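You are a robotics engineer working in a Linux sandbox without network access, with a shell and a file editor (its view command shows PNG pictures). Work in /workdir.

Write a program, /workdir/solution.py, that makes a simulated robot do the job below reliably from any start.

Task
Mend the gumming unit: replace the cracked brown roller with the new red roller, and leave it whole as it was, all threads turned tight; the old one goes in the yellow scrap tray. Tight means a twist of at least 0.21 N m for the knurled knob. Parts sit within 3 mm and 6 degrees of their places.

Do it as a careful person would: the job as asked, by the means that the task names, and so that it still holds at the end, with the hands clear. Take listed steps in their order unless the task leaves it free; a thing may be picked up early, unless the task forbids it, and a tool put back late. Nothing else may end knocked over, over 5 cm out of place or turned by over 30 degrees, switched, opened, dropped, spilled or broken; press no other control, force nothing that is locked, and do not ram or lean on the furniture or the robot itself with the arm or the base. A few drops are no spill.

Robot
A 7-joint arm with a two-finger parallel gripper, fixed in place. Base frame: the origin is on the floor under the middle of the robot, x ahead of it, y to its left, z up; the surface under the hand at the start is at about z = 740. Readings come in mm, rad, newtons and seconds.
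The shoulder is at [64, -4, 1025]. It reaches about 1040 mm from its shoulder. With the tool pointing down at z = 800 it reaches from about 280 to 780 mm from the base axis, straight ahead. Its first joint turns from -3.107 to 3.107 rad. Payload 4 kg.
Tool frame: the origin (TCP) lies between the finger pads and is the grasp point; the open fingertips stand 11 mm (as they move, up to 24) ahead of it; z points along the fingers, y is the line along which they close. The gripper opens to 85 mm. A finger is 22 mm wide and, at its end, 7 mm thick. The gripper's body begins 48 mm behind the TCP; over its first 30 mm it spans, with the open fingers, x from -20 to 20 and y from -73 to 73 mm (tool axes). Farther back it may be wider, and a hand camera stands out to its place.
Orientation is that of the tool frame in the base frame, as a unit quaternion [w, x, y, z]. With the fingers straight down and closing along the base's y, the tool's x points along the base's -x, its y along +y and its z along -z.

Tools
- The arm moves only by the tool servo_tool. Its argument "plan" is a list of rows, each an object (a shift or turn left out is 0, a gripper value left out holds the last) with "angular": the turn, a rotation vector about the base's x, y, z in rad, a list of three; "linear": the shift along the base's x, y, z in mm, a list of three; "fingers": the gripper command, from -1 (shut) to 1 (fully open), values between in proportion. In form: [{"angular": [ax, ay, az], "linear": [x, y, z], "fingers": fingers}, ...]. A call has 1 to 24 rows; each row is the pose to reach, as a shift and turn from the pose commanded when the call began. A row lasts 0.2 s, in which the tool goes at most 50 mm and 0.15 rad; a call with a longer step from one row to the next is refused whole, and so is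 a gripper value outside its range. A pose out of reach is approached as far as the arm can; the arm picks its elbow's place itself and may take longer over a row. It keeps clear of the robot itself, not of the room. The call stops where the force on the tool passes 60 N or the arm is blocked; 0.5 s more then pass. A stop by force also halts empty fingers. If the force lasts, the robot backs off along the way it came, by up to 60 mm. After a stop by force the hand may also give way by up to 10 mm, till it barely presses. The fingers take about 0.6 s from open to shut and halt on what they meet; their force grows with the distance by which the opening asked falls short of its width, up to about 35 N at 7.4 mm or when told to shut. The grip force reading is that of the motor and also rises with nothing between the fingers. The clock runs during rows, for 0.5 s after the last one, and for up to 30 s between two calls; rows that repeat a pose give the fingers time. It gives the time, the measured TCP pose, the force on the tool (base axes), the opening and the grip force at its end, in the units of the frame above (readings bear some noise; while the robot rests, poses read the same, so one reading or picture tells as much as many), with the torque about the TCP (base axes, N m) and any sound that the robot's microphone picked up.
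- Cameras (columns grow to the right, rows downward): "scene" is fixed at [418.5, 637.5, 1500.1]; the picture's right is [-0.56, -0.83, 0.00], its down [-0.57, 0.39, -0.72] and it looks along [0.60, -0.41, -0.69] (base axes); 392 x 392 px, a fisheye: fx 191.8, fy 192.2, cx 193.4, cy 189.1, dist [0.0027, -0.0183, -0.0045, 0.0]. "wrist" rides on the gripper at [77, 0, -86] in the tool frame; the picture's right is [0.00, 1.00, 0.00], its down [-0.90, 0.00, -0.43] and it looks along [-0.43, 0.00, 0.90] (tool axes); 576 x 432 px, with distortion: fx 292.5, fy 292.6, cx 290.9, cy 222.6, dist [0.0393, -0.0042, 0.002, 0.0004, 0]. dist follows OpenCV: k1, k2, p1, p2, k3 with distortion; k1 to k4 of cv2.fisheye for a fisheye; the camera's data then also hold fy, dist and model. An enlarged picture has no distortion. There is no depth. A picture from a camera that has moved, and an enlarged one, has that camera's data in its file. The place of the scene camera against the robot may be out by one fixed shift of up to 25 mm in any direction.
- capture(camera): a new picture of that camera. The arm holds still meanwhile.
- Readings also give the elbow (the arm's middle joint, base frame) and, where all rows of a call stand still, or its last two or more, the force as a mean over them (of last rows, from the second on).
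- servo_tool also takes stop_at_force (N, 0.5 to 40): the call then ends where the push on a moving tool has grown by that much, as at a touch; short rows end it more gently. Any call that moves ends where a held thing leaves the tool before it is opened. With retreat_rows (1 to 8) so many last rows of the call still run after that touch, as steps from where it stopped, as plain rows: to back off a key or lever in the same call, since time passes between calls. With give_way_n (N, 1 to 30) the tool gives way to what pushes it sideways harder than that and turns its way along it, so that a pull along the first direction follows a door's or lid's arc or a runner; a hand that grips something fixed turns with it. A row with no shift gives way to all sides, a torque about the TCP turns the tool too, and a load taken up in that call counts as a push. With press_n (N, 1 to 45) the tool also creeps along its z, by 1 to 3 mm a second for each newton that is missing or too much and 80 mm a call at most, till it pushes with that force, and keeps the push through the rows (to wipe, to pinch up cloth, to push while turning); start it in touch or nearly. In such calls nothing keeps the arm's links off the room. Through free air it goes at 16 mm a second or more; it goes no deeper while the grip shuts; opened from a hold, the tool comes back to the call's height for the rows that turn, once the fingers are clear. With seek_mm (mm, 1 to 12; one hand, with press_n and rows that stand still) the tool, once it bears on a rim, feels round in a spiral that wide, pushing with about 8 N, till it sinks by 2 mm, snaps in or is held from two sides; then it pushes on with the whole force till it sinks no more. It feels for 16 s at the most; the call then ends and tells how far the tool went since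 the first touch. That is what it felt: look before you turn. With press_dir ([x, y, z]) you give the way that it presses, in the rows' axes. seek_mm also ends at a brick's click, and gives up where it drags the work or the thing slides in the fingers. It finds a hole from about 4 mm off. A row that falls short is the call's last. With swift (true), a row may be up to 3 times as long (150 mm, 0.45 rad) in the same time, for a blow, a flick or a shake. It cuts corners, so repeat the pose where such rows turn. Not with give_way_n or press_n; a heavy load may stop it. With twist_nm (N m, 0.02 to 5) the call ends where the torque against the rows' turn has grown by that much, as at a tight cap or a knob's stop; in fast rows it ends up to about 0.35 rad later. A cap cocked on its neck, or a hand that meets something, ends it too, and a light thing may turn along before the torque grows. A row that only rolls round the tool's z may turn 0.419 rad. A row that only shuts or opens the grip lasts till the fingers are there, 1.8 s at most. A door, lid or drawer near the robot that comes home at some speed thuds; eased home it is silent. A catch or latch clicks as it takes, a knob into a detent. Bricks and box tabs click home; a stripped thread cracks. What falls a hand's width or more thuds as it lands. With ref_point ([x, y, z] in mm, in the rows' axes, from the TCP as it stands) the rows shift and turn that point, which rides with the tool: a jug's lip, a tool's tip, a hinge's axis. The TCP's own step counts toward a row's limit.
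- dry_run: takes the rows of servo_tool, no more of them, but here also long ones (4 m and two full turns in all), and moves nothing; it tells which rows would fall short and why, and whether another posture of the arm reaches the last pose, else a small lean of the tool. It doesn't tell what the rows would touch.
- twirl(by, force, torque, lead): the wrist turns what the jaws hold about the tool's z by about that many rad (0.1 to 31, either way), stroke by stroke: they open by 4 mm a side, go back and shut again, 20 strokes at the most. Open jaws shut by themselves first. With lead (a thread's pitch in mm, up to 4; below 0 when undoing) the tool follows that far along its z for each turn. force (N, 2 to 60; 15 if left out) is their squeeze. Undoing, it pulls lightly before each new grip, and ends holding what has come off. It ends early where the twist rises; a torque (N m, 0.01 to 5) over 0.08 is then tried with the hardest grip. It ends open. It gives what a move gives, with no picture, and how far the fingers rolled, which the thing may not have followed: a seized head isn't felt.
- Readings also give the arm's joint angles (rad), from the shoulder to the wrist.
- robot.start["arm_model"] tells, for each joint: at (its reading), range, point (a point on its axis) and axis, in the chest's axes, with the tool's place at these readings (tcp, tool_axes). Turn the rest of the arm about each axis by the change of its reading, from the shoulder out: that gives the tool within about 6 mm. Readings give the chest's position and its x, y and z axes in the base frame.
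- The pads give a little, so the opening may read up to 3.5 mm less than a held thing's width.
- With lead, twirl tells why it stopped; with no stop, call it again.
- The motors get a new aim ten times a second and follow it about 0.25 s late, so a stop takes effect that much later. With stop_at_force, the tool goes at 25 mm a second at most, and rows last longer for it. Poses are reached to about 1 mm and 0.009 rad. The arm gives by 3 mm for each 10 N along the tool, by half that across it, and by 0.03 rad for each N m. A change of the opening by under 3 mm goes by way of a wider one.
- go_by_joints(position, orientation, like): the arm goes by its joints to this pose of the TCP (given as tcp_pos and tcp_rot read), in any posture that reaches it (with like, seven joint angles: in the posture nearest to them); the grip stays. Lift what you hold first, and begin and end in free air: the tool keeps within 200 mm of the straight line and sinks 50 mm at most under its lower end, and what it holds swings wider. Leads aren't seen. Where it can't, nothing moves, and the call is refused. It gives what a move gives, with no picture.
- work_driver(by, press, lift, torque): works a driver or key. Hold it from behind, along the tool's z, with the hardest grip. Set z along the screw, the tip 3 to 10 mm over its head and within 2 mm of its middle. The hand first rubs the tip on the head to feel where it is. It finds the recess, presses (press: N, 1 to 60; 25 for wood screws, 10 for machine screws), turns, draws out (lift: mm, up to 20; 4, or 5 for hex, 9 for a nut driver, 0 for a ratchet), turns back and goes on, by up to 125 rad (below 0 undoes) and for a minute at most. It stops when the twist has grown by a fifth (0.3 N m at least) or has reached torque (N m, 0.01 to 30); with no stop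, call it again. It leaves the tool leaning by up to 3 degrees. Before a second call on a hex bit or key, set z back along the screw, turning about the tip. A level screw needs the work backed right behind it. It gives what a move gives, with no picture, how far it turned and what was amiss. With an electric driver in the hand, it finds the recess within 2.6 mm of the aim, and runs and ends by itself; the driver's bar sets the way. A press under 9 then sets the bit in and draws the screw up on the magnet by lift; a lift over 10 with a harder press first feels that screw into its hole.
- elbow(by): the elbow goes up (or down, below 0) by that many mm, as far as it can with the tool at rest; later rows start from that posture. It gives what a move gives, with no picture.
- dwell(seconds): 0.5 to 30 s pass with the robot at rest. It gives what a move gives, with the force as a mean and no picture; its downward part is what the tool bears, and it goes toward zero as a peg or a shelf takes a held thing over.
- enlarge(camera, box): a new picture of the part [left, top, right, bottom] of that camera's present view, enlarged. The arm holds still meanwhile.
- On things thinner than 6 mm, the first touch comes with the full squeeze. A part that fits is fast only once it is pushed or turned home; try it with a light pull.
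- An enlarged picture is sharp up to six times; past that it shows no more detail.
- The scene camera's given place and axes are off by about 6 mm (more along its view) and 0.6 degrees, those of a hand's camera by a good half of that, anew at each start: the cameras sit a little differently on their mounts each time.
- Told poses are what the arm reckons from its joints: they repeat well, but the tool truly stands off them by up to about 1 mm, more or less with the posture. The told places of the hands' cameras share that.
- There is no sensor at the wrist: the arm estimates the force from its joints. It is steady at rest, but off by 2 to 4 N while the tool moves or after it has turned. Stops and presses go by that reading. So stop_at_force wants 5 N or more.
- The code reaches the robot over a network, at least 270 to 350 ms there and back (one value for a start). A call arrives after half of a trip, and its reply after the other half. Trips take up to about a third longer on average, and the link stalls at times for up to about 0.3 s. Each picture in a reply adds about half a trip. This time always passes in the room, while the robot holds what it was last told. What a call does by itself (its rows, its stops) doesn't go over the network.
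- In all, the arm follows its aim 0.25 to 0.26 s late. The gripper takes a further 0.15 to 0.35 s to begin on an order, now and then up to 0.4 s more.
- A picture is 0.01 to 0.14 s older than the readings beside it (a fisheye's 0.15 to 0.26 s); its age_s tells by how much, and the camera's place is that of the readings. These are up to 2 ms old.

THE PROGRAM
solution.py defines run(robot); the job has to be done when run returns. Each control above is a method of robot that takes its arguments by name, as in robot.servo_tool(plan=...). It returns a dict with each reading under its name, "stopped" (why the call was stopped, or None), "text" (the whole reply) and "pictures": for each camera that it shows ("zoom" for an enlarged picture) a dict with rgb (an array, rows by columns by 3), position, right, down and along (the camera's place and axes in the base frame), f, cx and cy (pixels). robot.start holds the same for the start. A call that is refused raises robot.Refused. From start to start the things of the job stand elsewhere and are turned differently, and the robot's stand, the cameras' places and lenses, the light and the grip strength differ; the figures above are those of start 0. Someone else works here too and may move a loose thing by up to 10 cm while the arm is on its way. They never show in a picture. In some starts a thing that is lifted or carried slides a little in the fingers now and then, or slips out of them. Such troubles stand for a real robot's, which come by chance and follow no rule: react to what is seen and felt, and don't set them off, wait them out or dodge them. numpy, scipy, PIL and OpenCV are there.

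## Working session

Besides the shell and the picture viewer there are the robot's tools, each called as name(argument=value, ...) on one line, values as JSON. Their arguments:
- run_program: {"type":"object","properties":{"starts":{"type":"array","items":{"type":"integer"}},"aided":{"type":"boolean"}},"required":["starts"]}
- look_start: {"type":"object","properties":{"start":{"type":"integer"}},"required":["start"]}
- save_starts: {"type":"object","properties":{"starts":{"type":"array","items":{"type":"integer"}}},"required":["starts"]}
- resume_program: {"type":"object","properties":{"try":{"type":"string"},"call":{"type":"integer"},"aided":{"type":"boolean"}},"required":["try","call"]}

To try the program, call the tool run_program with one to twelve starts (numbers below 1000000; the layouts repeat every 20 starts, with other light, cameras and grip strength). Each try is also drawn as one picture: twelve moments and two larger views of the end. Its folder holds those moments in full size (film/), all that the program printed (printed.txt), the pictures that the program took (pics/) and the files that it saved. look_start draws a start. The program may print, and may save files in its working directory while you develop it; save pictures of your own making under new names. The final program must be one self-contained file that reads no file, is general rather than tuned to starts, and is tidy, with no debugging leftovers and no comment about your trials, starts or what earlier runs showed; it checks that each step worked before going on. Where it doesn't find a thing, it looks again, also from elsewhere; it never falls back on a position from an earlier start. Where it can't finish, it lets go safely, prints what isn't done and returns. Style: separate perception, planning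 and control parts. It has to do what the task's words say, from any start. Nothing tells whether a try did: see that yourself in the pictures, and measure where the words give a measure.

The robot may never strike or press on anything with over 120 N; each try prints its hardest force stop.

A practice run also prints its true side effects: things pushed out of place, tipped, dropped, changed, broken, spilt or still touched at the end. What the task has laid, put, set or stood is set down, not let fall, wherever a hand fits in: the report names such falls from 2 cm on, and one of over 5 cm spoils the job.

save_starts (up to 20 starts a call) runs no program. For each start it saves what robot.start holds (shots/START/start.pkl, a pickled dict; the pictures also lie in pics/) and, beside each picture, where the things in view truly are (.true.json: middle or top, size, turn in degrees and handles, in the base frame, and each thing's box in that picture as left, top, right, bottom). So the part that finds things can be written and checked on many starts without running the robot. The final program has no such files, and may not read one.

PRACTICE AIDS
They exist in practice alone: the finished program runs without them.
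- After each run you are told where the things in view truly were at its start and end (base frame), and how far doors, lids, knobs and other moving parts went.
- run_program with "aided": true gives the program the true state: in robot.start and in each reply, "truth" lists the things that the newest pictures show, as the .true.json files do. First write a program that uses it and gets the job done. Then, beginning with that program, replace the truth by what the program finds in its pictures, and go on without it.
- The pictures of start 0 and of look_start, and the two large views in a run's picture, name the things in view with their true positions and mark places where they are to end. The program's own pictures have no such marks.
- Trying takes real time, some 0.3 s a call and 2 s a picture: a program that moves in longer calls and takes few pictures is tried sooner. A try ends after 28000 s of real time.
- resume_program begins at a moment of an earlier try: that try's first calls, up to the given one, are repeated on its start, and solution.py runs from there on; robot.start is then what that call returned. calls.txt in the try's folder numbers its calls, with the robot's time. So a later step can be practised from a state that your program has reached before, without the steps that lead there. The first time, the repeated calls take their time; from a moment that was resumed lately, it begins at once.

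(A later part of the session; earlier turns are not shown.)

```bash
cd /workdir; ls; ls dev src; cat build.sh; wc -l src/*; cat src/p0_head* src/p1_geometry*
```

```text
__pycache__
build.sh
dev
pics
runs
shots
solution.py
src
start0
tab.py
dev:
base.py
c1.py
cams.pkl
e1.py
e10.py
e2.py
e3.py
e4.py
e5.py
e6.py
e7.py
e8.py
e9.py
lib.py
mos.py
o.png
o1.png
ov1.py
res.py
shapes.py
src_v1
sv.py
t1.py
t10.py
t11.py
t12.py
t13.py
t14.py
t15.py
t2.py
t3.py
t4.py
t5.py
t6.py
t7.py
t8.py
t9.py
tail.py
vlib.py

src:
p0_head.py
p1_geometry.py
p2_perception.py
p3_planning.py
p4_control.py
p5_job.py
#!/bin/sh
# ./build.sh            final file
# ./build.sh dev ['python settings']
cd /workdir; cat src/p[0-5]*.py > solution.py
if [ "$1" = dev ]; then cat dev/tail.py >> solution.py; echo "_DROP={}; _DROPROWS=40; _NOSCREW=False; _SEED=0; $2" >> solution.py; fi
python3 -m py_compile solution.py && wc -l solution.py
   15 src/p0_head.py
  388 src/p1_geometry.py
  353 src/p2_perception.py
  178 src/p3_planning.py
  280 src/p4_control.py
  397 src/p5_job.py
 1611 total
"""Mends the gumming unit: swaps the cracked brown roller for the red one and puts the unit together again.

The unit is a frame with two cheeks. The rollers lie one on the other in the cheeks' slots; on each cheek a keeper
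bar sits over a pin and a stud, and a knurled knob on the stud holds it down. Every part is located by fitting the
edges of its shape to pictures of the wrist camera, is set down by feel, and is looked at again afterwards.
"""

from dataclasses import dataclass, field
from functools import partial

import cv2
import numpy as np
from scipy import ndimage
from scipy.spatial.transform import Rotation


# ======================================================================================
# Geometry: poses, solids and the shapes of the parts (mm, rad)
# ======================================================================================

UP = np.array([0.0, 0.0, 1.0])


def turn(vector):
    return Rotation.from_rotvec(vector).as_matrix()


def turn_vector(matrix):
    return Rotation.from_matrix(matrix).as_rotvec()


def wrap(angle):
    return (angle + np.pi) % (2 * np.pi) - np.pi


class Pose:
    """A rigid placement: p is the origin, the columns of R are the axes."""

    def __init__(self, p=(0, 0, 0), R=None):
        self.p = np.array(p, float)
        self.R = np.eye(3) if R is None else np.array(R, float)

    @classmethod
    def level(cls, p, yaw=0.0):
        return cls(p, turn(UP * yaw))

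    def __matmul__(self, other):
        return Pose(self(other.p), self.R @ other.R)

    def __call__(self, points):
        return np.asarray(points, float) @ self.R.T + self.p

    def local(self, points):
        return (np.asarray(points, float) - self.p) @ self.R

    def inverse(self):
        return Pose(-self.p @ self.R, self.R.T)

    def shifted(self, shift):
        return Pose(self.p + shift, self.R)

    def raised(self, height):
        return self.shifted(UP * height)

    def at_height(self, z):
        return self.raised(z - self.p[2])

    def nudged(self, step):
        """Shifted and turned along its own axes by (x, y, z, about x, about y, about z)."""
        return self @ Pose(step[:3], turn(step[3:]))

    def turned(self, yaw):
        return Pose(self.p, turn(UP * yaw) @ self.R)

    def levelled(self):
        return Pose.level(self.p, self.yaw)

    @property
    def tilt(self):
        return np.arccos(np.clip(self.R[2, 2], -1, 1))

    @property
    def yaw(self):
        return np.arctan2(-self.R[0, 1], self.R[1, 1])


class Box:
    """A block along the axes of its part."""

    def __init__(self, corner, opposite):
        self.lo, self.hi = np.minimum(corner, opposite).astype(float), np.maximum(corner, opposite).astype(float)

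    def distance(self, points):
        return np.linalg.norm(np.maximum(0, np.maximum(self.lo - points, points - self.hi)), axis=1)

    def edges(self, eye, step):
        """Points along the edges, each with the direction of its edge."""
        points, directions = [], []
        corners = np.array(np.meshgrid(*zip(self.lo, self.hi))).reshape(3, -1).T
        for axis, direction in enumerate(np.eye(3)):
            length = self.hi[axis] - self.lo[axis]
            count = int(length / step)
            for corner in corners:
                if corner[axis] == self.lo[axis] and count:
                    points.append(corner + np.outer((np.arange(count) + 0.5) * length / count, direction))
                    directions.append(np.tile(direction, (count, 1)))
        return np.vstack(points), np.vstack(directions)

    def hides(self, eye, points):
        rays = points - eye + 1e-9
        a, b = (self.lo + 0.1 - eye) / rays, (self.hi - 0.1 - eye) / rays
        return np.maximum(np.minimum(a, b).max(1), 0) < np.minimum(np.maximum(a, b).min(1), 1)


class Rod:
    """A cylinder along one axis of its part. One of no length is a ring drawn on a face."""

    def __init__(self, axis, start, end, radius, centre=(0, 0, 0)):
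        self.axis = np.eye(3)[axis]
        self.across = np.delete(np.eye(3), axis, 0)
        self.start, self.end = sorted((start, end))
        self.radius, self.centre = radius, np.array(centre, float)

    def distance(self, points):
        along = (points - self.centre) @ self.axis
        out = np.linalg.norm((points - self.centre) @ self.across.T, axis=1) - self.radius
        return np.hypot(np.maximum(out, 0), np.maximum(0, np.maximum(self.start - along, along - self.end)))

    def edges(self, eye, step):
        """Points along the rims and along the two sides as seen from the eye."""
        angles = np.linspace(0, 2 * np.pi, max(12, int(2 * np.pi * self.radius / step)), endpoint=False)
        spokes = np.c_[np.cos(angles), np.sin(angles)] @ self.across
        points = [self.centre + self.axis * at + self.radius * spokes for at in {self.start, self.end}]
        directions = [np.cross(self.axis, spokes)] * len(points)
        sight = self.across @ (eye - self.centre)
        count = int((self.end - self.start) / step)
        if count and np.hypot(*sight) > self.radius:
            along = self.start + (np.arange(count) + 0.5) * (self.end - self.start) / count
            for side in (-1, 1):
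                angle = np.arctan2(sight[1], sight[0]) + side * np.arccos(self.radius / np.hypot(*sight))
                spoke = np.array([np.cos(angle), np.sin(angle)]) @ self.across
                points.append(self.centre + self.radius * spoke + np.outer(along, self.axis))
                directions.append(np.tile(self.axis, (count, 1)))
        return np.vstack(points), np.vstack(directions)

    def hides(self, eye, points):
        if self.end - self.start < 0.3:
            return np.zeros(len(points), bool)
        origin, rays = eye - self.centre, points - eye + 1e-9
        ends = (np.array([[self.start + 0.1], [self.end - 0.1]]) - origin @ self.axis) / (rays @ self.axis)
        o, r = self.across @ origin, rays @ self.across.T
        a, b = (r * r).sum(1), r @ o
        half = np.sqrt(np.maximum(b * b - a * (o @ o - (self.radius - 0.1) ** 2), 0))
        return np.maximum(np.maximum(ends.min(0), (-b - half) / a), 0) < \
            np.minimum(np.minimum(ends.max(0), (-b + half) / a), 1)


@dataclass
class Body:
    """Solids at a pose."""
    solids: list
    pose: Pose

    def hides(self, eye, points):
        eye, points = self.pose.local(eye), self.pose.local(points)
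        return np.any([solid.hides(eye, points) for solid in self.solids], axis=0)

    def distance(self, points):
        points = self.pose.local(points)
        return np.min([solid.distance(points) for solid in self.solids], axis=0)

    def edges(self, eye, step):
        found = [solid.edges(self.pose.local(eye), step) for solid in self.solids]
        return self.pose(np.vstack([f[0] for f in found])), np.vstack([f[1] for f in found]) @ self.pose.R.T

    def wire(self):
        """Points that outline the body."""
        return self.edges(self.pose.p + 1000 * UP, 4.0)[0]


def placed(bodies, pose):
    return [Body(body.solids, pose @ body.pose) for body in bodies]


SIDES = (1, -1)
BENCH_Z = 740.0

# The frame's origin is on the bench under its middle: x runs from the studs to the pins, y along the rollers.
CHEEK_Y, CHEEK_TOP, KEEPER_TOP, STUD_X, STUD_TOP, PIN_TOP = 105.0, 86.0, 100.0, -27.0, 111.0, 96.0
FRAME = [Box((-57.2, -134.7, 0), (57.2, 134.7, 9))]
for side in SIDES:
    y = side * CHEEK_Y
    FRAME += [Box((side * 57.2, -134.7, 0), (side * 59.8, 134.7, 19.7)), Box((-11.8, y - 7, 9), (11.8, y + 7, 27)),
              Box((-40, y - 7, 9), (-11.8, y + 7, CHEEK_TOP)), Box((11.8, y - 7, 9), (40, y + 7, CHEEK_TOP))]
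    for x, top in ((STUD_X, STUD_TOP), (-STUD_X, PIN_TOP)):
        FRAME += [Rod(2, CHEEK_TOP, top - 1, 3, (x, y, 0)), Rod(2, top, top, 2, (x, y, 0))]

# Keeper, knob and tray have their origin in the middle of their underside, a roller in the middle of its axis.
KEEPER = [Box((-40, -7.85, 0), (40, 7.85, 14))] + \
    [Rod(2, z, z, r, (side * STUD_X, 0, 0)) for side in SIDES for z, r in ((0, 4.2), (0.8, 3.4), (13.2, 3.4), (14, 4.2))]
KNOB = [Rod(2, 0, 6, 8), Rod(2, 7, 17, 14)] + [Rod(2, z, z, r) for z, r in ((0, 4.3), (6, 13), (18, 13), (18, 4.3))]
THREAD_PITCH, THREAD_LENGTH = 1.0, 6.0
ROLLER_RADIUS = 18.0
ROLLER = [Rod(0, -89, 89, ROLLER_RADIUS), Rod(0, -90, 90, 17)] + \
    [Rod(0, side * a, side * b, r) for side in SIDES for a, b, r in ((90, 95.9, 13), (99.5, 111, 11.2))]
TRAY_FLOOR, TRAY_INSIDE = 4.0, (134, 47, 32)
TRAY = [Box((-125, side * 47, 0), (125, side * 50, 30)) for side in SIDES] + \
    [Box((side * 132, -40, 0), (side * 135, 40, 30)) for side in SIDES]

# The hand, in the tool's axes.
CAMERA_MOUNT = Pose((77, 0, -86), turn((0, -0.4445, 0)) @ turn((0, 0, np.pi / 2)))
WRIST_BACK = 309.5


def fingertip(opening):
    """How far the fingertips stand ahead of the TCP."""
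    return np.sqrt(57.5 ** 2 - (opening / 2 - 5.5) ** 2) - 33


def fingers(opening):
    gap, tip = opening / 2, fingertip(opening)
    blocks = ((11, 0, 7.5, 0, 38), (13.5, 4, 15, 15, 45), (14, 4, 25, 36, 60), (14, 10, 32, 44, 70))
    return [Box((-half, side * (gap + inner), tip - near), (half, side * (gap + outer), tip - far))
            for side in SIDES for half, inner, outer, near, far in blocks]


def hand(opening):
    return fingers(opening) + [Box((-20, -72, -85), (20, 72, -48)), Rod(2, -WRIST_BACK, -78, 45),
                               Box((45, -30, -115), (95, 30, -76))]


def stance(heading, pitch=0.0, roll=0.0):
    """Tool axes with the fingers down and the camera toward heading; pitch raises the camera."""
    return turn(UP * heading) @ turn((0, -pitch, 0)) @ turn((roll + np.pi, 0, 0))


def heading_of(R):
    return np.arctan2(R[1, 0], R[0, 0])


@dataclass(eq=False)
class Grasp:
    pose: Pose                      # of the tool, in the thing's axes
    width: float                    # between the pads
    opening: float                  # of the fingers as they pass the thing
    cost: float = 0.0               # how much worse it is than the best
    tilt: Pose = field(default_factory=Pose)    # the thing's axes as it will be set down, in its present ones
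    tips_to: "Kind" = None          # the way up that it then has, if that is another

    @property
    def after(self):
        """The tool's pose in the axes of the thing as it is set down."""
        return self.tilt.inverse() @ self.pose


@dataclass(eq=False)
class Kind:
    """A shape that lies one way up. Its axes are level when it rests on the bench."""
    solids: list
    lie: Pose = field(default_factory=Pose)     # of the solids in these axes
    rest: float = 0.0               # height of the origin over the surface that it lies on
    turns: tuple = (0, np.pi)       # turns about the vertical after which it looks the same
    doubt: tuple = ()               # how far off a pose from an earlier look may be, along and about its axes
    scope: tuple = ()               # how far off a first sighting may be
    trials: tuple = (0,)            # turns from a first sighting that are worth a try
    swing: float = 0.0              # how far it may have turned where it is not found in its place
    patch: tuple = ()               # limits of length and width of its patch of colour, seen from above
    entry: float = 0.0              # height of its origin in the frame at which it can first touch on the way in
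    grasps: tuple = ()              # for carrying it as it lies
    tips: tuple = ()                # for tipping it a quarter turn toward upright

    def at(self, pose):
        return Body(self.solids, pose @ self.lie)


def top_grasps(height, headings, width, x=0.0):
    return tuple(Grasp(Pose((x, 0, height), stance(heading)), width, width + 14) for heading in headings)


def roller_grasps(along, pitch, cost=0.0, roll=0.0):
    """With the fingertips 12 mm past the axis, or less where the hand leans round it."""
    tilt, depth = Pose(R=turn((roll, 0, 0))), -11.5 - 17 * abs(roll)
    poses = (Pose(turn(UP * heading) @ (along, 0, 0), stance(heading, pitch)) for heading in ALONG)
    return tuple(Grasp(tilt @ pose.nudged((0, 0, depth, 0, 0, 0)), 36, 54, cost, tilt) for pose in poses)


def tipping_grasps(kind, tips_to, point, width, opening):
    """The hand leans toward the thing's x as it takes it, and the other way as it sets it down."""
    poses = [Pose(point, stance(heading, pitch)).nudged((0, 0, 4.5 - fingertip(width), 0, 0, 0))
             for heading, pitch in ((np.pi, 0.96), (0, 0.96 - np.pi / 2))]
    turned = [Pose().turned(yaw) for yaw in kind.turns]
    return tuple(Grasp(way @ pose, width, opening, 0.3 * rank, way @ kind.lie @ tips_to.lie.inverse(), tips_to)
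                 for way in turned for rank, pose in enumerate(poses))


ALL_ROUND = tuple(np.arange(8) * np.pi / 4)
ALONG, ACROSS = (0, np.pi), (np.pi / 2, -np.pi / 2)
QUARTER_OVER = turn((0, np.pi / 2, 0))

FRAME_KIND = Kind(FRAME, doubt=(5, 5, 1, 0, 0, 0.03), swing=0.6)
TRAY_KIND = Kind(TRAY, doubt=(3, 8, 1, 0, 0, 0.04), patch=((230, 330), (80, 140)))
ROLLER_KIND = Kind(ROLLER, rest=ROLLER_RADIUS, doubt=(8, 8, 4, 0, 0, 0.04), scope=(10, 8, 12, 0, 0.12, 0.04),
                   patch=((130, 235), (22, 60)), entry=CHEEK_TOP + 14,
                   grasps=roller_grasps(4, 0.3) + roller_grasps(4, 0.45, 0.3)
                   + roller_grasps(4, 0.3, 1.0, 0.2) + roller_grasps(4, 0.3, 1.0, -0.2))
END_GRASPS = sum((roller_grasps(side * along, 0.3, along / 10) for along in (40, 60, 78, 88) for side in SIDES), ())
KEEPER_KIND = Kind(KEEPER, doubt=(5, 5, 0.7, 0, 0, 0.06), scope=(5, 5, 8, 0.1, 0.2, 0.08), swing=np.pi / 2,
                   entry=STUD_TOP, grasps=top_grasps(32, ALONG, 16))
KEEPER_ON_SIDE = Kind(KEEPER, lie=Pose((-7, 0, 7.85), QUARTER_OVER @ turn(UP * np.pi / 2)), trials=(np.pi / 2,),
                      doubt=KEEPER_KIND.doubt, scope=(5, 5, 8, 0.2, 0.1, 0.08), grasps=top_grasps(30, ACROSS, 14))
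KNOB_KIND = Kind(KNOB, turns=ALL_ROUND, doubt=(5, 5, 0.7, 0, 0, 0), scope=(6, 6, 6, 0.05, 0.05, 0),
                 entry=STUD_TOP, grasps=top_grasps(27.5, ALL_ROUND, 28))
KNOB_ON_SIDE = Kind(KNOB, lie=Pose((-12, 0, 13.6), QUARTER_OVER), turns=(0,), trials=np.arange(12) * np.pi / 6,
                    doubt=(5, 5, 0.7, 0, 0, 0.15), scope=(6, 6, 6, 0, 0.05, 0.25),
                    grasps=top_grasps(27.5, ALONG, 28) + top_grasps(27.5, ACROSS, 18, x=-3))
KNOB_INVERTED = Kind(KNOB, lie=Pose((0, 0, 18), QUARTER_OVER @ QUARTER_OVER), turns=ALL_ROUND,
                     doubt=KNOB_KIND.doubt, scope=KNOB_KIND.scope, grasps=top_grasps(26.5, ALL_ROUND, 28))
KEEPER_ON_SIDE.tips = tipping_grasps(KEEPER_ON_SIDE, KEEPER_KIND, (4.5, 0, 13), 80, 85)
KNOB_ON_SIDE.tips = tipping_grasps(KNOB_ON_SIDE, KNOB_KIND, (0.5, 0, 13.6), 28, 42)
KNOB_INVERTED.tips = tipping_grasps(KNOB_INVERTED, KNOB_ON_SIDE, (0, 0, 13.2), 28, 42)


class Thing:
    def __init__(self, name, kinds, colour=None, seat=None):
        self.name, self.colour = name, colour
        self.kinds = kinds          # the ways up that it can lie, the right one first
        self.kind = kinds[0]
        self.seat = seat            # where it belongs in the frame
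        self.place = seat           # where it is in the frame, while it is there
        self.pose = None            # where it was last known to be, while it is not
        self.spot = None            # the place on the bench that is kept free for it
        self.missed = []            # the grasps that have failed where it lies now

    @property
    def upright(self):
        return self.kind is self.kinds[0]


class Scene:
    """What is known of the things of the job."""

    def __init__(self):
        lower, upper = (Pose.level((0, 0, z), np.pi / 2) for z in (38, 74))
        self.frame, self.tray = Thing("frame", [FRAME_KIND]), Thing("scrap tray", [TRAY_KIND], "yellow")
        self.old = Thing("brown roller", [ROLLER_KIND], "brown", lower)
        self.new = Thing("red roller", [ROLLER_KIND], "red", lower)
        self.upper = Thing("blue roller", [ROLLER_KIND], "blue", upper)
        self.new.place = None
        self.keepers, self.knobs = [], []
        for name, y in (("left", CHEEK_Y), ("right", -CHEEK_Y)):
            self.keepers.append(Thing(f"{name} keeper", [KEEPER_KIND, KEEPER_ON_SIDE], "grey", Pose((0, y, CHEEK_TOP))))
            self.knobs.append(Thing(f"{name} knob", [KNOB_KIND, KNOB_ON_SIDE, KNOB_INVERTED], "grey",
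                                    Pose((STUD_X, y, KEEPER_TOP))))
        self.parts = [self.old, self.new, self.upper, *self.keepers, *self.knobs]
        self.bench = BENCH_Z
        self.held, self.grasp = None, None      # the part in the hand, and how it was taken
        self.grip = None                        # its pose in the tool's axes
        self.lost = None                        # a part that has fallen and has not been found yet

    def pose_of(self, thing):
        return self.frame.pose @ thing.place if thing.place and self.frame.pose else thing.pose

    def put(self, part, pose):
        """Notes where a part was found, in its seat or elsewhere."""
        places = (self.frame.pose.inverse() @ pose.turned(yaw) for yaw in part.kind.turns)
        place = min(places, key=lambda place: abs(wrap(place.yaw - part.seat.yaw)))
        off = part.seat.inverse() @ place
        seated = part.upright and np.hypot(*off.p[:2]) < 5 and -4 < off.p[2] < part.kind.entry - part.seat.p[2] + 2 \
            and (part.kind is KNOB_KIND or abs(off.yaw) < 0.1)
        part.pose, part.place = pose, place if seated else None
        if seated and part.kind is KNOB_KIND:
            part.place = Pose(place.p)

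    def in_tray(self, part):
        ends = self.tray.pose.local(self.pose_of(part)([(-111, 0, 0), (111, 0, 0)] if part.kind is ROLLER_KIND else [0, 0, 0]))
        return bool((np.abs(ends) < TRAY_INSIDE).all())

    def lies_free(self, part):
        """Whether the part lies on the bench, well clear of the unit and the tray."""
        if part is self.held or part.place or self.in_tray(part) or part.pose.p[2] > self.bench + part.kind.rest + 4:
            return False
        outline = part.kind.at(part.pose).wire()
        return all(thing.kind.at(thing.pose).distance(outline).min() > 20 for thing in (self.frame, self.tray))

    def has_slid(self):
        """Whether the held part sits much otherwise in the fingers than it was taken."""
        change = self.grip @ self.grasp.after
        return np.linalg.norm(change.p) > 5 or np.linalg.norm(turn_vector(change.R)) > 0.2

    def model(self, thing):
        """The thing's bodies in its own axes; the frame comes with the parts that are in it."""
        inside = [part for part in self.parts if part.place and thing is self.frame]
        return [thing.kind.at(Pose())] + [part.kind.at(part.place) for part in inside]

    def others(self, thing):
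        """The bodies that stand apart from the thing, as far as it is known where."""
        return [other.kind.at(self.pose_of(other)) for other in (self.frame, self.tray, *self.parts)
                if other not in (thing, self.held, self.lost) and self.pose_of(other)
                and not (other.place and thing is self.frame)]

    def screens(self, thing, view):
        """The bodies that can hide the thing."""
        return self.others(thing) + ([self.held.kind.at(view.tool @ self.grip)] if self.held else [])
```

```bash
cd /workdir; cat src/p2_perception*
```

```text
# ======================================================================================
# Perception: coarse finding by colour, then fitting the parts' edges to the pictures
# ======================================================================================

PICTURE_SIZE = np.array([576, 432])

# Limits of hue (degrees) and the least saturation.
COLOURS = {"red": (-14, 14, 0.24), "brown": (10, 38, 0.24), "yellow": (36, 66, 0.5), "blue": (178, 236, 0.28)}
FAIR_SUPPORT, GOOD_SUPPORT = 0.48, 0.62
PLAY = np.array([4, 1, 3, 0, 0.06, 0.01])       # how far a part may shift and tip in the fingers, in the tool's axes


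def camera_pose(picture):
    u, _, vt = np.linalg.svd(np.array([picture["right"], picture["down"], picture["along"]]).T)
    return Pose(picture["position"], u @ vt)


def has_colour(rgb, colour):
    hue, saturation, value = np.moveaxis(cv2.cvtColor(rgb / 255, cv2.COLOR_RGB2HSV), 2, 0)
    if colour == "grey":
        return saturation * value < 0.14
    first, last, least = COLOURS[colour]
    return ((hue - first) % 360 < last - first) & (saturation > least) & (value > 0.12)


class View:
    """An undistorted wrist picture, with the poses of camera and tool and the fingers' opening."""

    def __init__(self, picture, camera, tool, opening):
        self.camera, self.tool, self.opening = camera, tool, opening
        self.focal, self.centre = picture["f"], np.array([picture["cx"], picture["cy"]])
        self.rgb = cv2.GaussianBlur(np.asarray(picture["rgb"], np.float32), (0, 0), 1.0)
        self.size = np.array(self.rgb.shape[1::-1])

    def project(self, points, camera=None):
        local = (camera or self.camera).local(points)
        return self.centre + self.focal * local[..., :2] / np.maximum(local[..., 2:], 1.0)

    def level_point(self, z, below_axis=0.0):
        """Where the line of sight, or one that much lower in the picture, meets a level plane."""
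        ray = self.camera.R @ (0, below_axis, 1)
        return self.camera.p + ray * (z - self.camera.p[2]) / ray[2]

    def along_sight(self, pose, z):
        """The pose, moved along its line of sight to that height."""
        ray = pose.p - self.camera.p
        return pose.shifted(ray * (z - pose.p[2]) / ray[2])

    def sample(self, pixels):
        x, y = np.moveaxis(pixels.astype(np.float32), -1, 0)
        return cv2.remap(self.rgb, x, y, cv2.INTER_LINEAR, borderMode=cv2.BORDER_REPLICATE)

    def shows(self, points, screens=()):
        """Which points are in the picture, and hidden neither by the fingers nor by the screens."""
        pixels = self.project(points)
        shown = ((pixels > 3) & (pixels < self.size - 4)).all(axis=1) & (self.camera.local(points)[:, 2] > 20)
        for body in [Body(fingers(self.opening), self.tool), *screens]:
            shown[shown] = ~body.hides(self.camera.p, points[shown])
        return shown


class TopView:
    """A picture laid flat on a level plane, so that sizes can be read from it."""

    CELL, HALF = 2.0, 520.0

    def __init__(self, view, z, screens=()):
        self.origin, self.z = view.level_point(z)[:2] - self.HALF, z
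        steps = np.arange(0, 2 * self.HALF, self.CELL)
        grid = np.dstack([*np.meshgrid(self.origin[0] + steps, self.origin[1] + steps), np.full((len(steps),) * 2, z)])
        self.rgb = view.sample(view.project(grid))
        coarse = grid[1::2, 1::2]
        shown = view.shows(coarse.reshape(-1, 3), screens).reshape(coarse.shape[:2])
        self.shown = ndimage.binary_erosion(np.kron(shown, np.ones((2, 2), bool)), iterations=2)

    def patches(self, colour, length, width):
        """Level poses (x along the long side) of the patches of a colour whose size is within the limits."""
        mask = has_colour(self.rgb, colour) & self.shown
        mask = ndimage.binary_opening(ndimage.binary_closing(mask, iterations=2), iterations=2)
        contours, _ = cv2.findContours(mask.astype(np.uint8), cv2.RETR_EXTERNAL, cv2.CHAIN_APPROX_NONE)
        found = []
        for contour in contours:
            middle, sides, angle = cv2.minAreaRect(contour)
            long, short = (max(sides) + 1) * self.CELL, (min(sides) + 1) * self.CELL
            if length[0] <= long <= length[1] and width[0] <= short <= width[1]:
                yaw = np.radians(angle + (90 if sides[1] > sides[0] else 0))
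                found.append(Pose.level([*(self.origin + np.array(middle) * self.CELL), self.z], yaw))
        return found

    def bare_bench(self):
        r, g, b = np.moveaxis(self.rgb, 2, 0)
        green = self.shown & (g > 1.04 * r) & (g > b)
        bench = np.median(self.rgb[green if green.sum() > 500 else self.shown], axis=0)
        relative = (self.rgb + 1) / (bench + 1)
        level = relative.mean(axis=2)
        bare = (np.abs(np.log(relative / level[..., None])).max(axis=2) < 0.065) & (level > 0.5) & (level < 1.7)
        glare = (g > 245) & (g > r - 3) & (bench[1] > 200)
        return ndimage.binary_closing(bare | glare) & self.shown

    def room_map(self):
        """A function that tells for points how far the bench round them is seen to be bare."""
        room = ndimage.distance_transform_edt(self.bare_bench()) * self.CELL

        def room_at(points):
            index = np.clip(np.round((points[..., :2] - self.origin) / self.CELL).astype(int), 0, len(room) - 1)
            return room[index[..., 1], index[..., 0]]
        return room_at


class EdgeSamples:
    """The visible edge points of some bodies in one view, and the picture's edges near each of them."""

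    STEP = 0.5

    def __init__(self, view, bodies, screens, limit=900):
        self.view = view
        eye = view.camera.p
        depth = np.clip(np.linalg.norm(bodies[0].pose.p - eye), 90, None)
        found = [body.edges(eye, np.clip(7 * depth / view.focal, 1.0, 2.9)) for body in bodies]
        points, directions = (np.vstack(column) for column in zip(*found))
        sight = (eye - points) / np.linalg.norm(eye - points, axis=1, keepdims=True)
        keep = np.flatnonzero(view.shows(points + 1.2 * sight, [*bodies, *screens]))
        keep = keep[np.linspace(0, len(keep) - 1, min(limit, len(keep))).astype(int)]
        self.points, self.pixels = points[keep], view.project(points[keep])
        along = view.project(self.points + 0.1 * directions[keep]) - self.pixels
        self.along = along / (np.linalg.norm(along, axis=1, keepdims=True) + 1e-9)
        self.normals = self.along[:, ::-1] * (-1, 1)
        self.scale = view.focal / np.median(view.camera.local(self.points)[:, 2]) if len(keep) else 1.0

    def slopes(self, pivot):
        """Pixels across each edge per unit of the body's six freedoms and of the camera's six."""
        columns = []
        sizes = np.tile([0.1] * 3 + [1e-3] * 3, 2)
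        for step in np.diag(sizes):
            moved = self.view.project(pivot.nudged(step[:6])(pivot.local(self.points)), self.view.camera.nudged(step[6:]))
            columns.append(((moved - self.pixels) * self.normals).sum(axis=1))
        return np.array(columns).T / sizes

    def peaks(self, reach):
        """Offsets across each edge within reach pixels, and how clear an edge the picture has there (0 to 1)."""
        offsets = np.arange(-np.ceil(reach) - 1, np.ceil(reach) + 1.1, self.STEP)
        across = self.pixels[:, None] + offsets[:, None] * self.normals[:, None]
        profile = np.mean([self.view.sample(across + slide * self.along[:, None]) for slide in (-2, 0, 2)], axis=0)
        slope = np.linalg.norm(profile[:, 2:] - profile[:, :-2], axis=2)
        before, here, after = slope[:, :-2], slope[:, 1:-1], slope[:, 2:]
        fine = 0.5 * self.STEP * (after - before) / np.maximum(2 * here - before - after, 1e-6)
        is_peak = (here > before) & (here >= after)
        return offsets[2:-2] + fine * is_peak, is_peak * np.clip((here - 2.5) / 6, 0, 1)

    def nearest(self, reach):
        offsets, clarity = self.peaks(reach)
        merit = clarity * np.exp(-2 * (offsets / reach) ** 2)
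        best = np.arange(len(merit)), merit.argmax(axis=1)
        return offsets[best], clarity[best]

    def support(self):
        """The share of the points that lie on an edge in the picture. Each direction counts alike, glare not at all."""
        if len(self.points) < 25:
            return 0.0
        offsets, clarity = self.nearest(3)
        on_edge = (clarity > 0.15) & (np.abs(offsets) < max(1.2, 0.3 * self.scale))
        telling = on_edge | (self.view.sample(self.pixels[None])[0].min(axis=1) < 245)
        weights = telling / np.maximum(((self.normals @ self.normals.T) ** 8).mean(axis=1), 0.15)
        return float(np.average(on_edge, weights=weights)) if telling.sum() >= 25 else 0.0


@dataclass
class Fit:
    pose: Pose
    support: float
    mount_shift: Pose


def fit_edges(views, model, guess, spread, screens=(), mount_spread=(0,) * 6):
    """The pose near the guess at which the model (bodies placed about that pose) matches the views best.

    spread tells how far off the guess may be, along and about its own axes; 0 holds a freedom fixed.
    With mount_spread, the camera's place on the hand is corrected too.
    """
    spread = np.r_[spread, mount_spread].astype(float)
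    cameras = [view.camera for view in views]

    def sample(x):
        pose = guess.nudged((x * spread)[:6])
        for view, camera in zip(views, cameras):
            view.camera = camera.nudged((x * spread)[6:])
        found = [EdgeSamples(view, placed(model, pose), screens) for view in views]
        return pose, [(edges, edges.slopes(pose) * spread) for edges in found if len(edges.points) >= 25]

    def doubt(samples):
        return max(np.percentile(np.linalg.norm(slopes, axis=1), 80) / edges.scale for edges, slopes in samples)

    def best_trials(samples, width):
        trials = np.random.default_rng(0).uniform(-1, 1, (1500, 12)) * (spread > 0)
        trials[0], trials[1:300] = 0, trials[1:300] / 3
        score = np.zeros(len(trials))
        for edges, slopes in samples:
            _, clarity = edges.peaks(1.5 * width * edges.scale + 2)
            blur = max(1.0, width * edges.scale / 8) / edges.STEP
            near = np.minimum(ndimage.gaussian_filter1d(clarity, blur, axis=1) * blur * 2.5, 1)
            index = np.round(trials @ slopes.T / edges.STEP).astype(int) + near.shape[1] // 2
            score += near[np.arange(len(near)), np.clip(index, 0, near.shape[1] - 1)].mean(axis=1)
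        chosen = []
        for trial in trials[np.argsort(-score)[:60]]:
            if all(np.abs(trial - other).max() > 0.5 for other in chosen):
                chosen.append(trial)
        return chosen[:3]

    def refine(x, width):
        for reach in np.geomspace(max(width / 2.5, 0.8), 0.6, 5):
            _, samples = sample(x)
            if not samples:
                return x, 0.0
            rows = []
            for edges, slopes in samples:
                pixels = max(2.0, reach * edges.scale)
                offsets, clarity = edges.nearest(pixels)
                noise = (0.4 + 0.1 * edges.scale) * np.sqrt(max(1, len(offsets) / 100))
                rows.append(np.c_[slopes, offsets, clarity / noise ** 2, np.full(len(offsets), pixels / 3)])
            rows = np.vstack(rows)
            slopes, (offsets, weight, tolerance) = rows[:, :12], rows[:, 12:].T
            step = np.zeros(12)
            for _ in range(6):
                weighted = slopes.T * (weight / (1 + ((offsets - slopes @ step) / tolerance) ** 2))
                step = np.linalg.solve(weighted @ slopes + np.eye(12), weighted @ offsets - x)
            x = x + step
        return x, np.mean([edges.support() for edges, _ in sample(x)[1]] or 0.0)

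    best, support = np.zeros(12), 0.0
    _, first = sample(best)
    if first:
        width = doubt(first)
        best, support = max((refine(trial, width) for trial in best_trials(first, width)), key=lambda r: r[1])
    for view, camera in zip(views, cameras):
        view.camera = camera
    return Fit(guess.nudged((best * spread)[:6]), support, Pose().nudged((best * spread)[6:]))


def scan_edges(view, model, guess, reach, swing, step=3.5):
    """The level poses, within reach and swing of the guess, at which most of the model's edges meet an edge."""
    angles = np.arange(8) * np.pi / 8
    dx, dy = (cv2.Sobel(view.rgb, cv2.CV_32F, *order) / 8 for order in ((1, 0), (0, 1)))
    slopes = np.array([np.linalg.norm(dx * np.cos(angle) + dy * np.sin(angle), axis=2) for angle in angles])
    cell = int(step * view.focal / np.linalg.norm(guess.p - view.camera.p)) | 1
    clarity = ndimage.maximum_filter(np.clip((slopes - np.roll(slopes, 4, axis=0) - 2) / 8, 0, 1), (1, cell, cell))
    clarity = clarity - 0.7 * ndimage.uniform_filter(clarity, (1, 6 * cell, 6 * cell))
    steps = np.arange(-reach, reach, step)
    shifts = np.dstack([*np.meshgrid(steps, steps), np.zeros((len(steps),) * 2)])
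    extent = np.linalg.norm(model[0].wire()[:, :2], axis=1).max()
    yaws = np.linspace(-swing, swing, 1 + int(2 * swing * extent / step))
    scores = np.zeros((len(yaws), len(steps), len(steps)))
    for score, yaw in zip(scores, yaws):
        edges = EdgeSamples(view, placed(model, guess.turned(yaw)), (), limit=140)
        if len(edges.points) >= 25:
            bins = np.round(np.arctan2(edges.normals[:, 1], edges.normals[:, 0]) * 8 / np.pi).astype(int) % 8
            pixels = np.round(view.project(edges.points + shifts[:, :, None])).astype(int)
            inside = ((pixels >= 0) & (pixels < view.size)).all(axis=-1)
            score[:] = (clarity[bins, pixels[..., 1] * inside, pixels[..., 0] * inside] * inside).mean(axis=-1)
    best = scores.max(axis=0)
    tops = np.argwhere((best == ndimage.maximum_filter(best, 5)) & (best > 0.1))
    tops = sorted(map(tuple, tops), key=lambda top: -best[top])[:12]
    return [guess.turned(yaws[scores[:, row, column].argmax()]).shifted(shifts[row, column]) for row, column in tops]


def colour_share(view, body, colour, screens):
    """How much of the middle of the body's picture has that colour."""
    wire = body.wire()
    points = wire.mean(axis=0) + 0.65 * (wire - wire.mean(axis=0))
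    points = points[view.shows(points, screens)]
    return has_colour(view.sample(view.project(points)[None]), colour).mean() if len(points) else 0.0


def measure(views, scene, thing, guess, spread, kind=None, least=FAIR_SUPPORT):
    """The fit of a thing near the guess, or None where the pictures do not bear it out."""
    model, screens = [kind.at(Pose())] if kind else scene.model(thing), scene.screens(thing, views[0])
    fit = fit_edges(views, model, guess, spread, screens)
    body = placed(model, fit.pose)[0]
    coloured = thing not in scene.parts or max(colour_share(view, body, thing.colour, screens) for view in views) > 0.4
    return fit if fit.support >= least and coloured else None


def measure_grip(view, scene):
    """The held part's pose in the tool's axes, or None where the picture does not tell."""
    for play in (PLAY, 3.5 * PLAY * (1, 0.3, 1, 0, 1, 1)):
        fit = fit_edges([view], [scene.held.kind.at(scene.grip)], view.tool, play)
        if fit.support >= 0.7:
            return view.tool.inverse() @ fit.pose @ scene.grip
    return None


def spot_unit(view, scene):
    """The pose of the whole unit, by its blue roller and by the side that its knobs are on; a list of one or none."""
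    def knob_support(frame):
        knobs = [knob.kind.at(frame @ knob.seat) for knob in scene.knobs]
        return EdgeSamples(view, knobs, placed(scene.model(scene.frame), frame)).support()

    seat = scene.upper.seat
    patches = TopView(view, scene.bench + seat.p[2]).patches(scene.upper.colour, *ROLLER_KIND.patch)
    guesses = [patch.turned(yaw) @ seat.inverse() for patch in patches for yaw in ALONG]
    fits = [measure([view], scene, scene.frame, guess, (14, 14, 5, 0, 0, 0.06)) for guess in guesses]
    return sorted((fit.pose for fit in fits if fit), key=knob_support)[-1:]


def first_guesses(view, scene, thing):
    """Rough poses of a thing in a wide view, each with how far off it may be."""
    kind, guesses = thing.kinds[0], []
    if kind is TRAY_KIND:
        for patch in TopView(view, scene.bench + 22).patches(thing.colour, *kind.patch):
            guesses.append((patch.at_height(scene.bench), (14, 14, 3, 0, 0, 0.05)))
    elif kind is ROLLER_KIND:
        for patch in TopView(view, scene.bench + 40).patches(thing.colour, *kind.patch):
            guesses += [(view.along_sight(patch, scene.bench + z), (20, 12, 10, 0, 0, 0.06)) for z in (22, 48, 76, 106)]
        if thing is scene.old:
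            guesses += [(scene.tray.pose @ Pose((0, y, TRAY_FLOOR + kind.rest)), (20, 14, 3, 0, 0, 0.1)) for y in (-22, 0, 22)]
    else:
        middle = Pose.level(view.level_point(scene.bench, -0.15), thing.pose.yaw)
        model = scene.model(thing) if thing is scene.frame else [kind.at(Pose())]
        twins = [scene.pose_of(part).p for part in scene.parts if part.kinds == thing.kinds and part is not thing]
        for pose in scan_edges(view, model, middle, 180, kind.swing):
            if all(np.linalg.norm(pose.p - twin) > 12 for twin in twins):
                guesses.append((pose, (4, 4, 2, 0, 0, 0.06 * (kind.swing > 0))))
    if thing.seat and kind is not ROLLER_KIND:
        for height in np.arange(0, kind.entry - thing.seat.p[2] + 4, 7):
            guesses.append(((scene.frame.pose @ thing.seat).raised(height), (2, 2, 4, 0, 0.1, 0)))
    return guesses


def sightings(view, scene, thing):
    """The poses at which a wide view seems to show a thing, the likeliest first."""
    if thing is scene.frame and thing.pose is None:
        return spot_unit(view, scene)
    kind = None if thing is scene.frame else thing.kinds[0]
    fits = [measure([view], scene, thing, *guess, kind) for guess in first_guesses(view, scene, thing)]
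    poses = []
    for fit in sorted((fit for fit in fits if fit), key=lambda fit: -fit.support):
        if all(np.linalg.norm((fit.pose.p - pose.p)[:2]) > 20 for pose in poses):
            reversed_ = thing.pose and abs(wrap(fit.pose.yaw - thing.pose.yaw)) > np.pi / 2
            poses.append(fit.pose.turned(np.pi) if reversed_ else fit.pose)
    return poses


def identify(views, scene, part, sighting):
    """Which way up a sighted part lies and its pose, from views of two sides; None if it is not that part."""
    found = []
    for kind in part.kinds:
        floor = scene.bench + kind.rest
        for yaw in kind.trials:
            guess = sighting.levelled().turned(yaw).at_height(max(sighting.p[2], floor + 3))
            fit = measure(views, scene, part, guess, kind.scope, kind, GOOD_SUPPORT)
            if fit and fit.pose.p[2] > floor - 3:
                found.append((fit.support, kind, fit.pose if fit.pose.tilt > 0.05 else fit.pose.levelled()))
    return max(found, key=lambda entry: entry[0])[1:] if found else None
```

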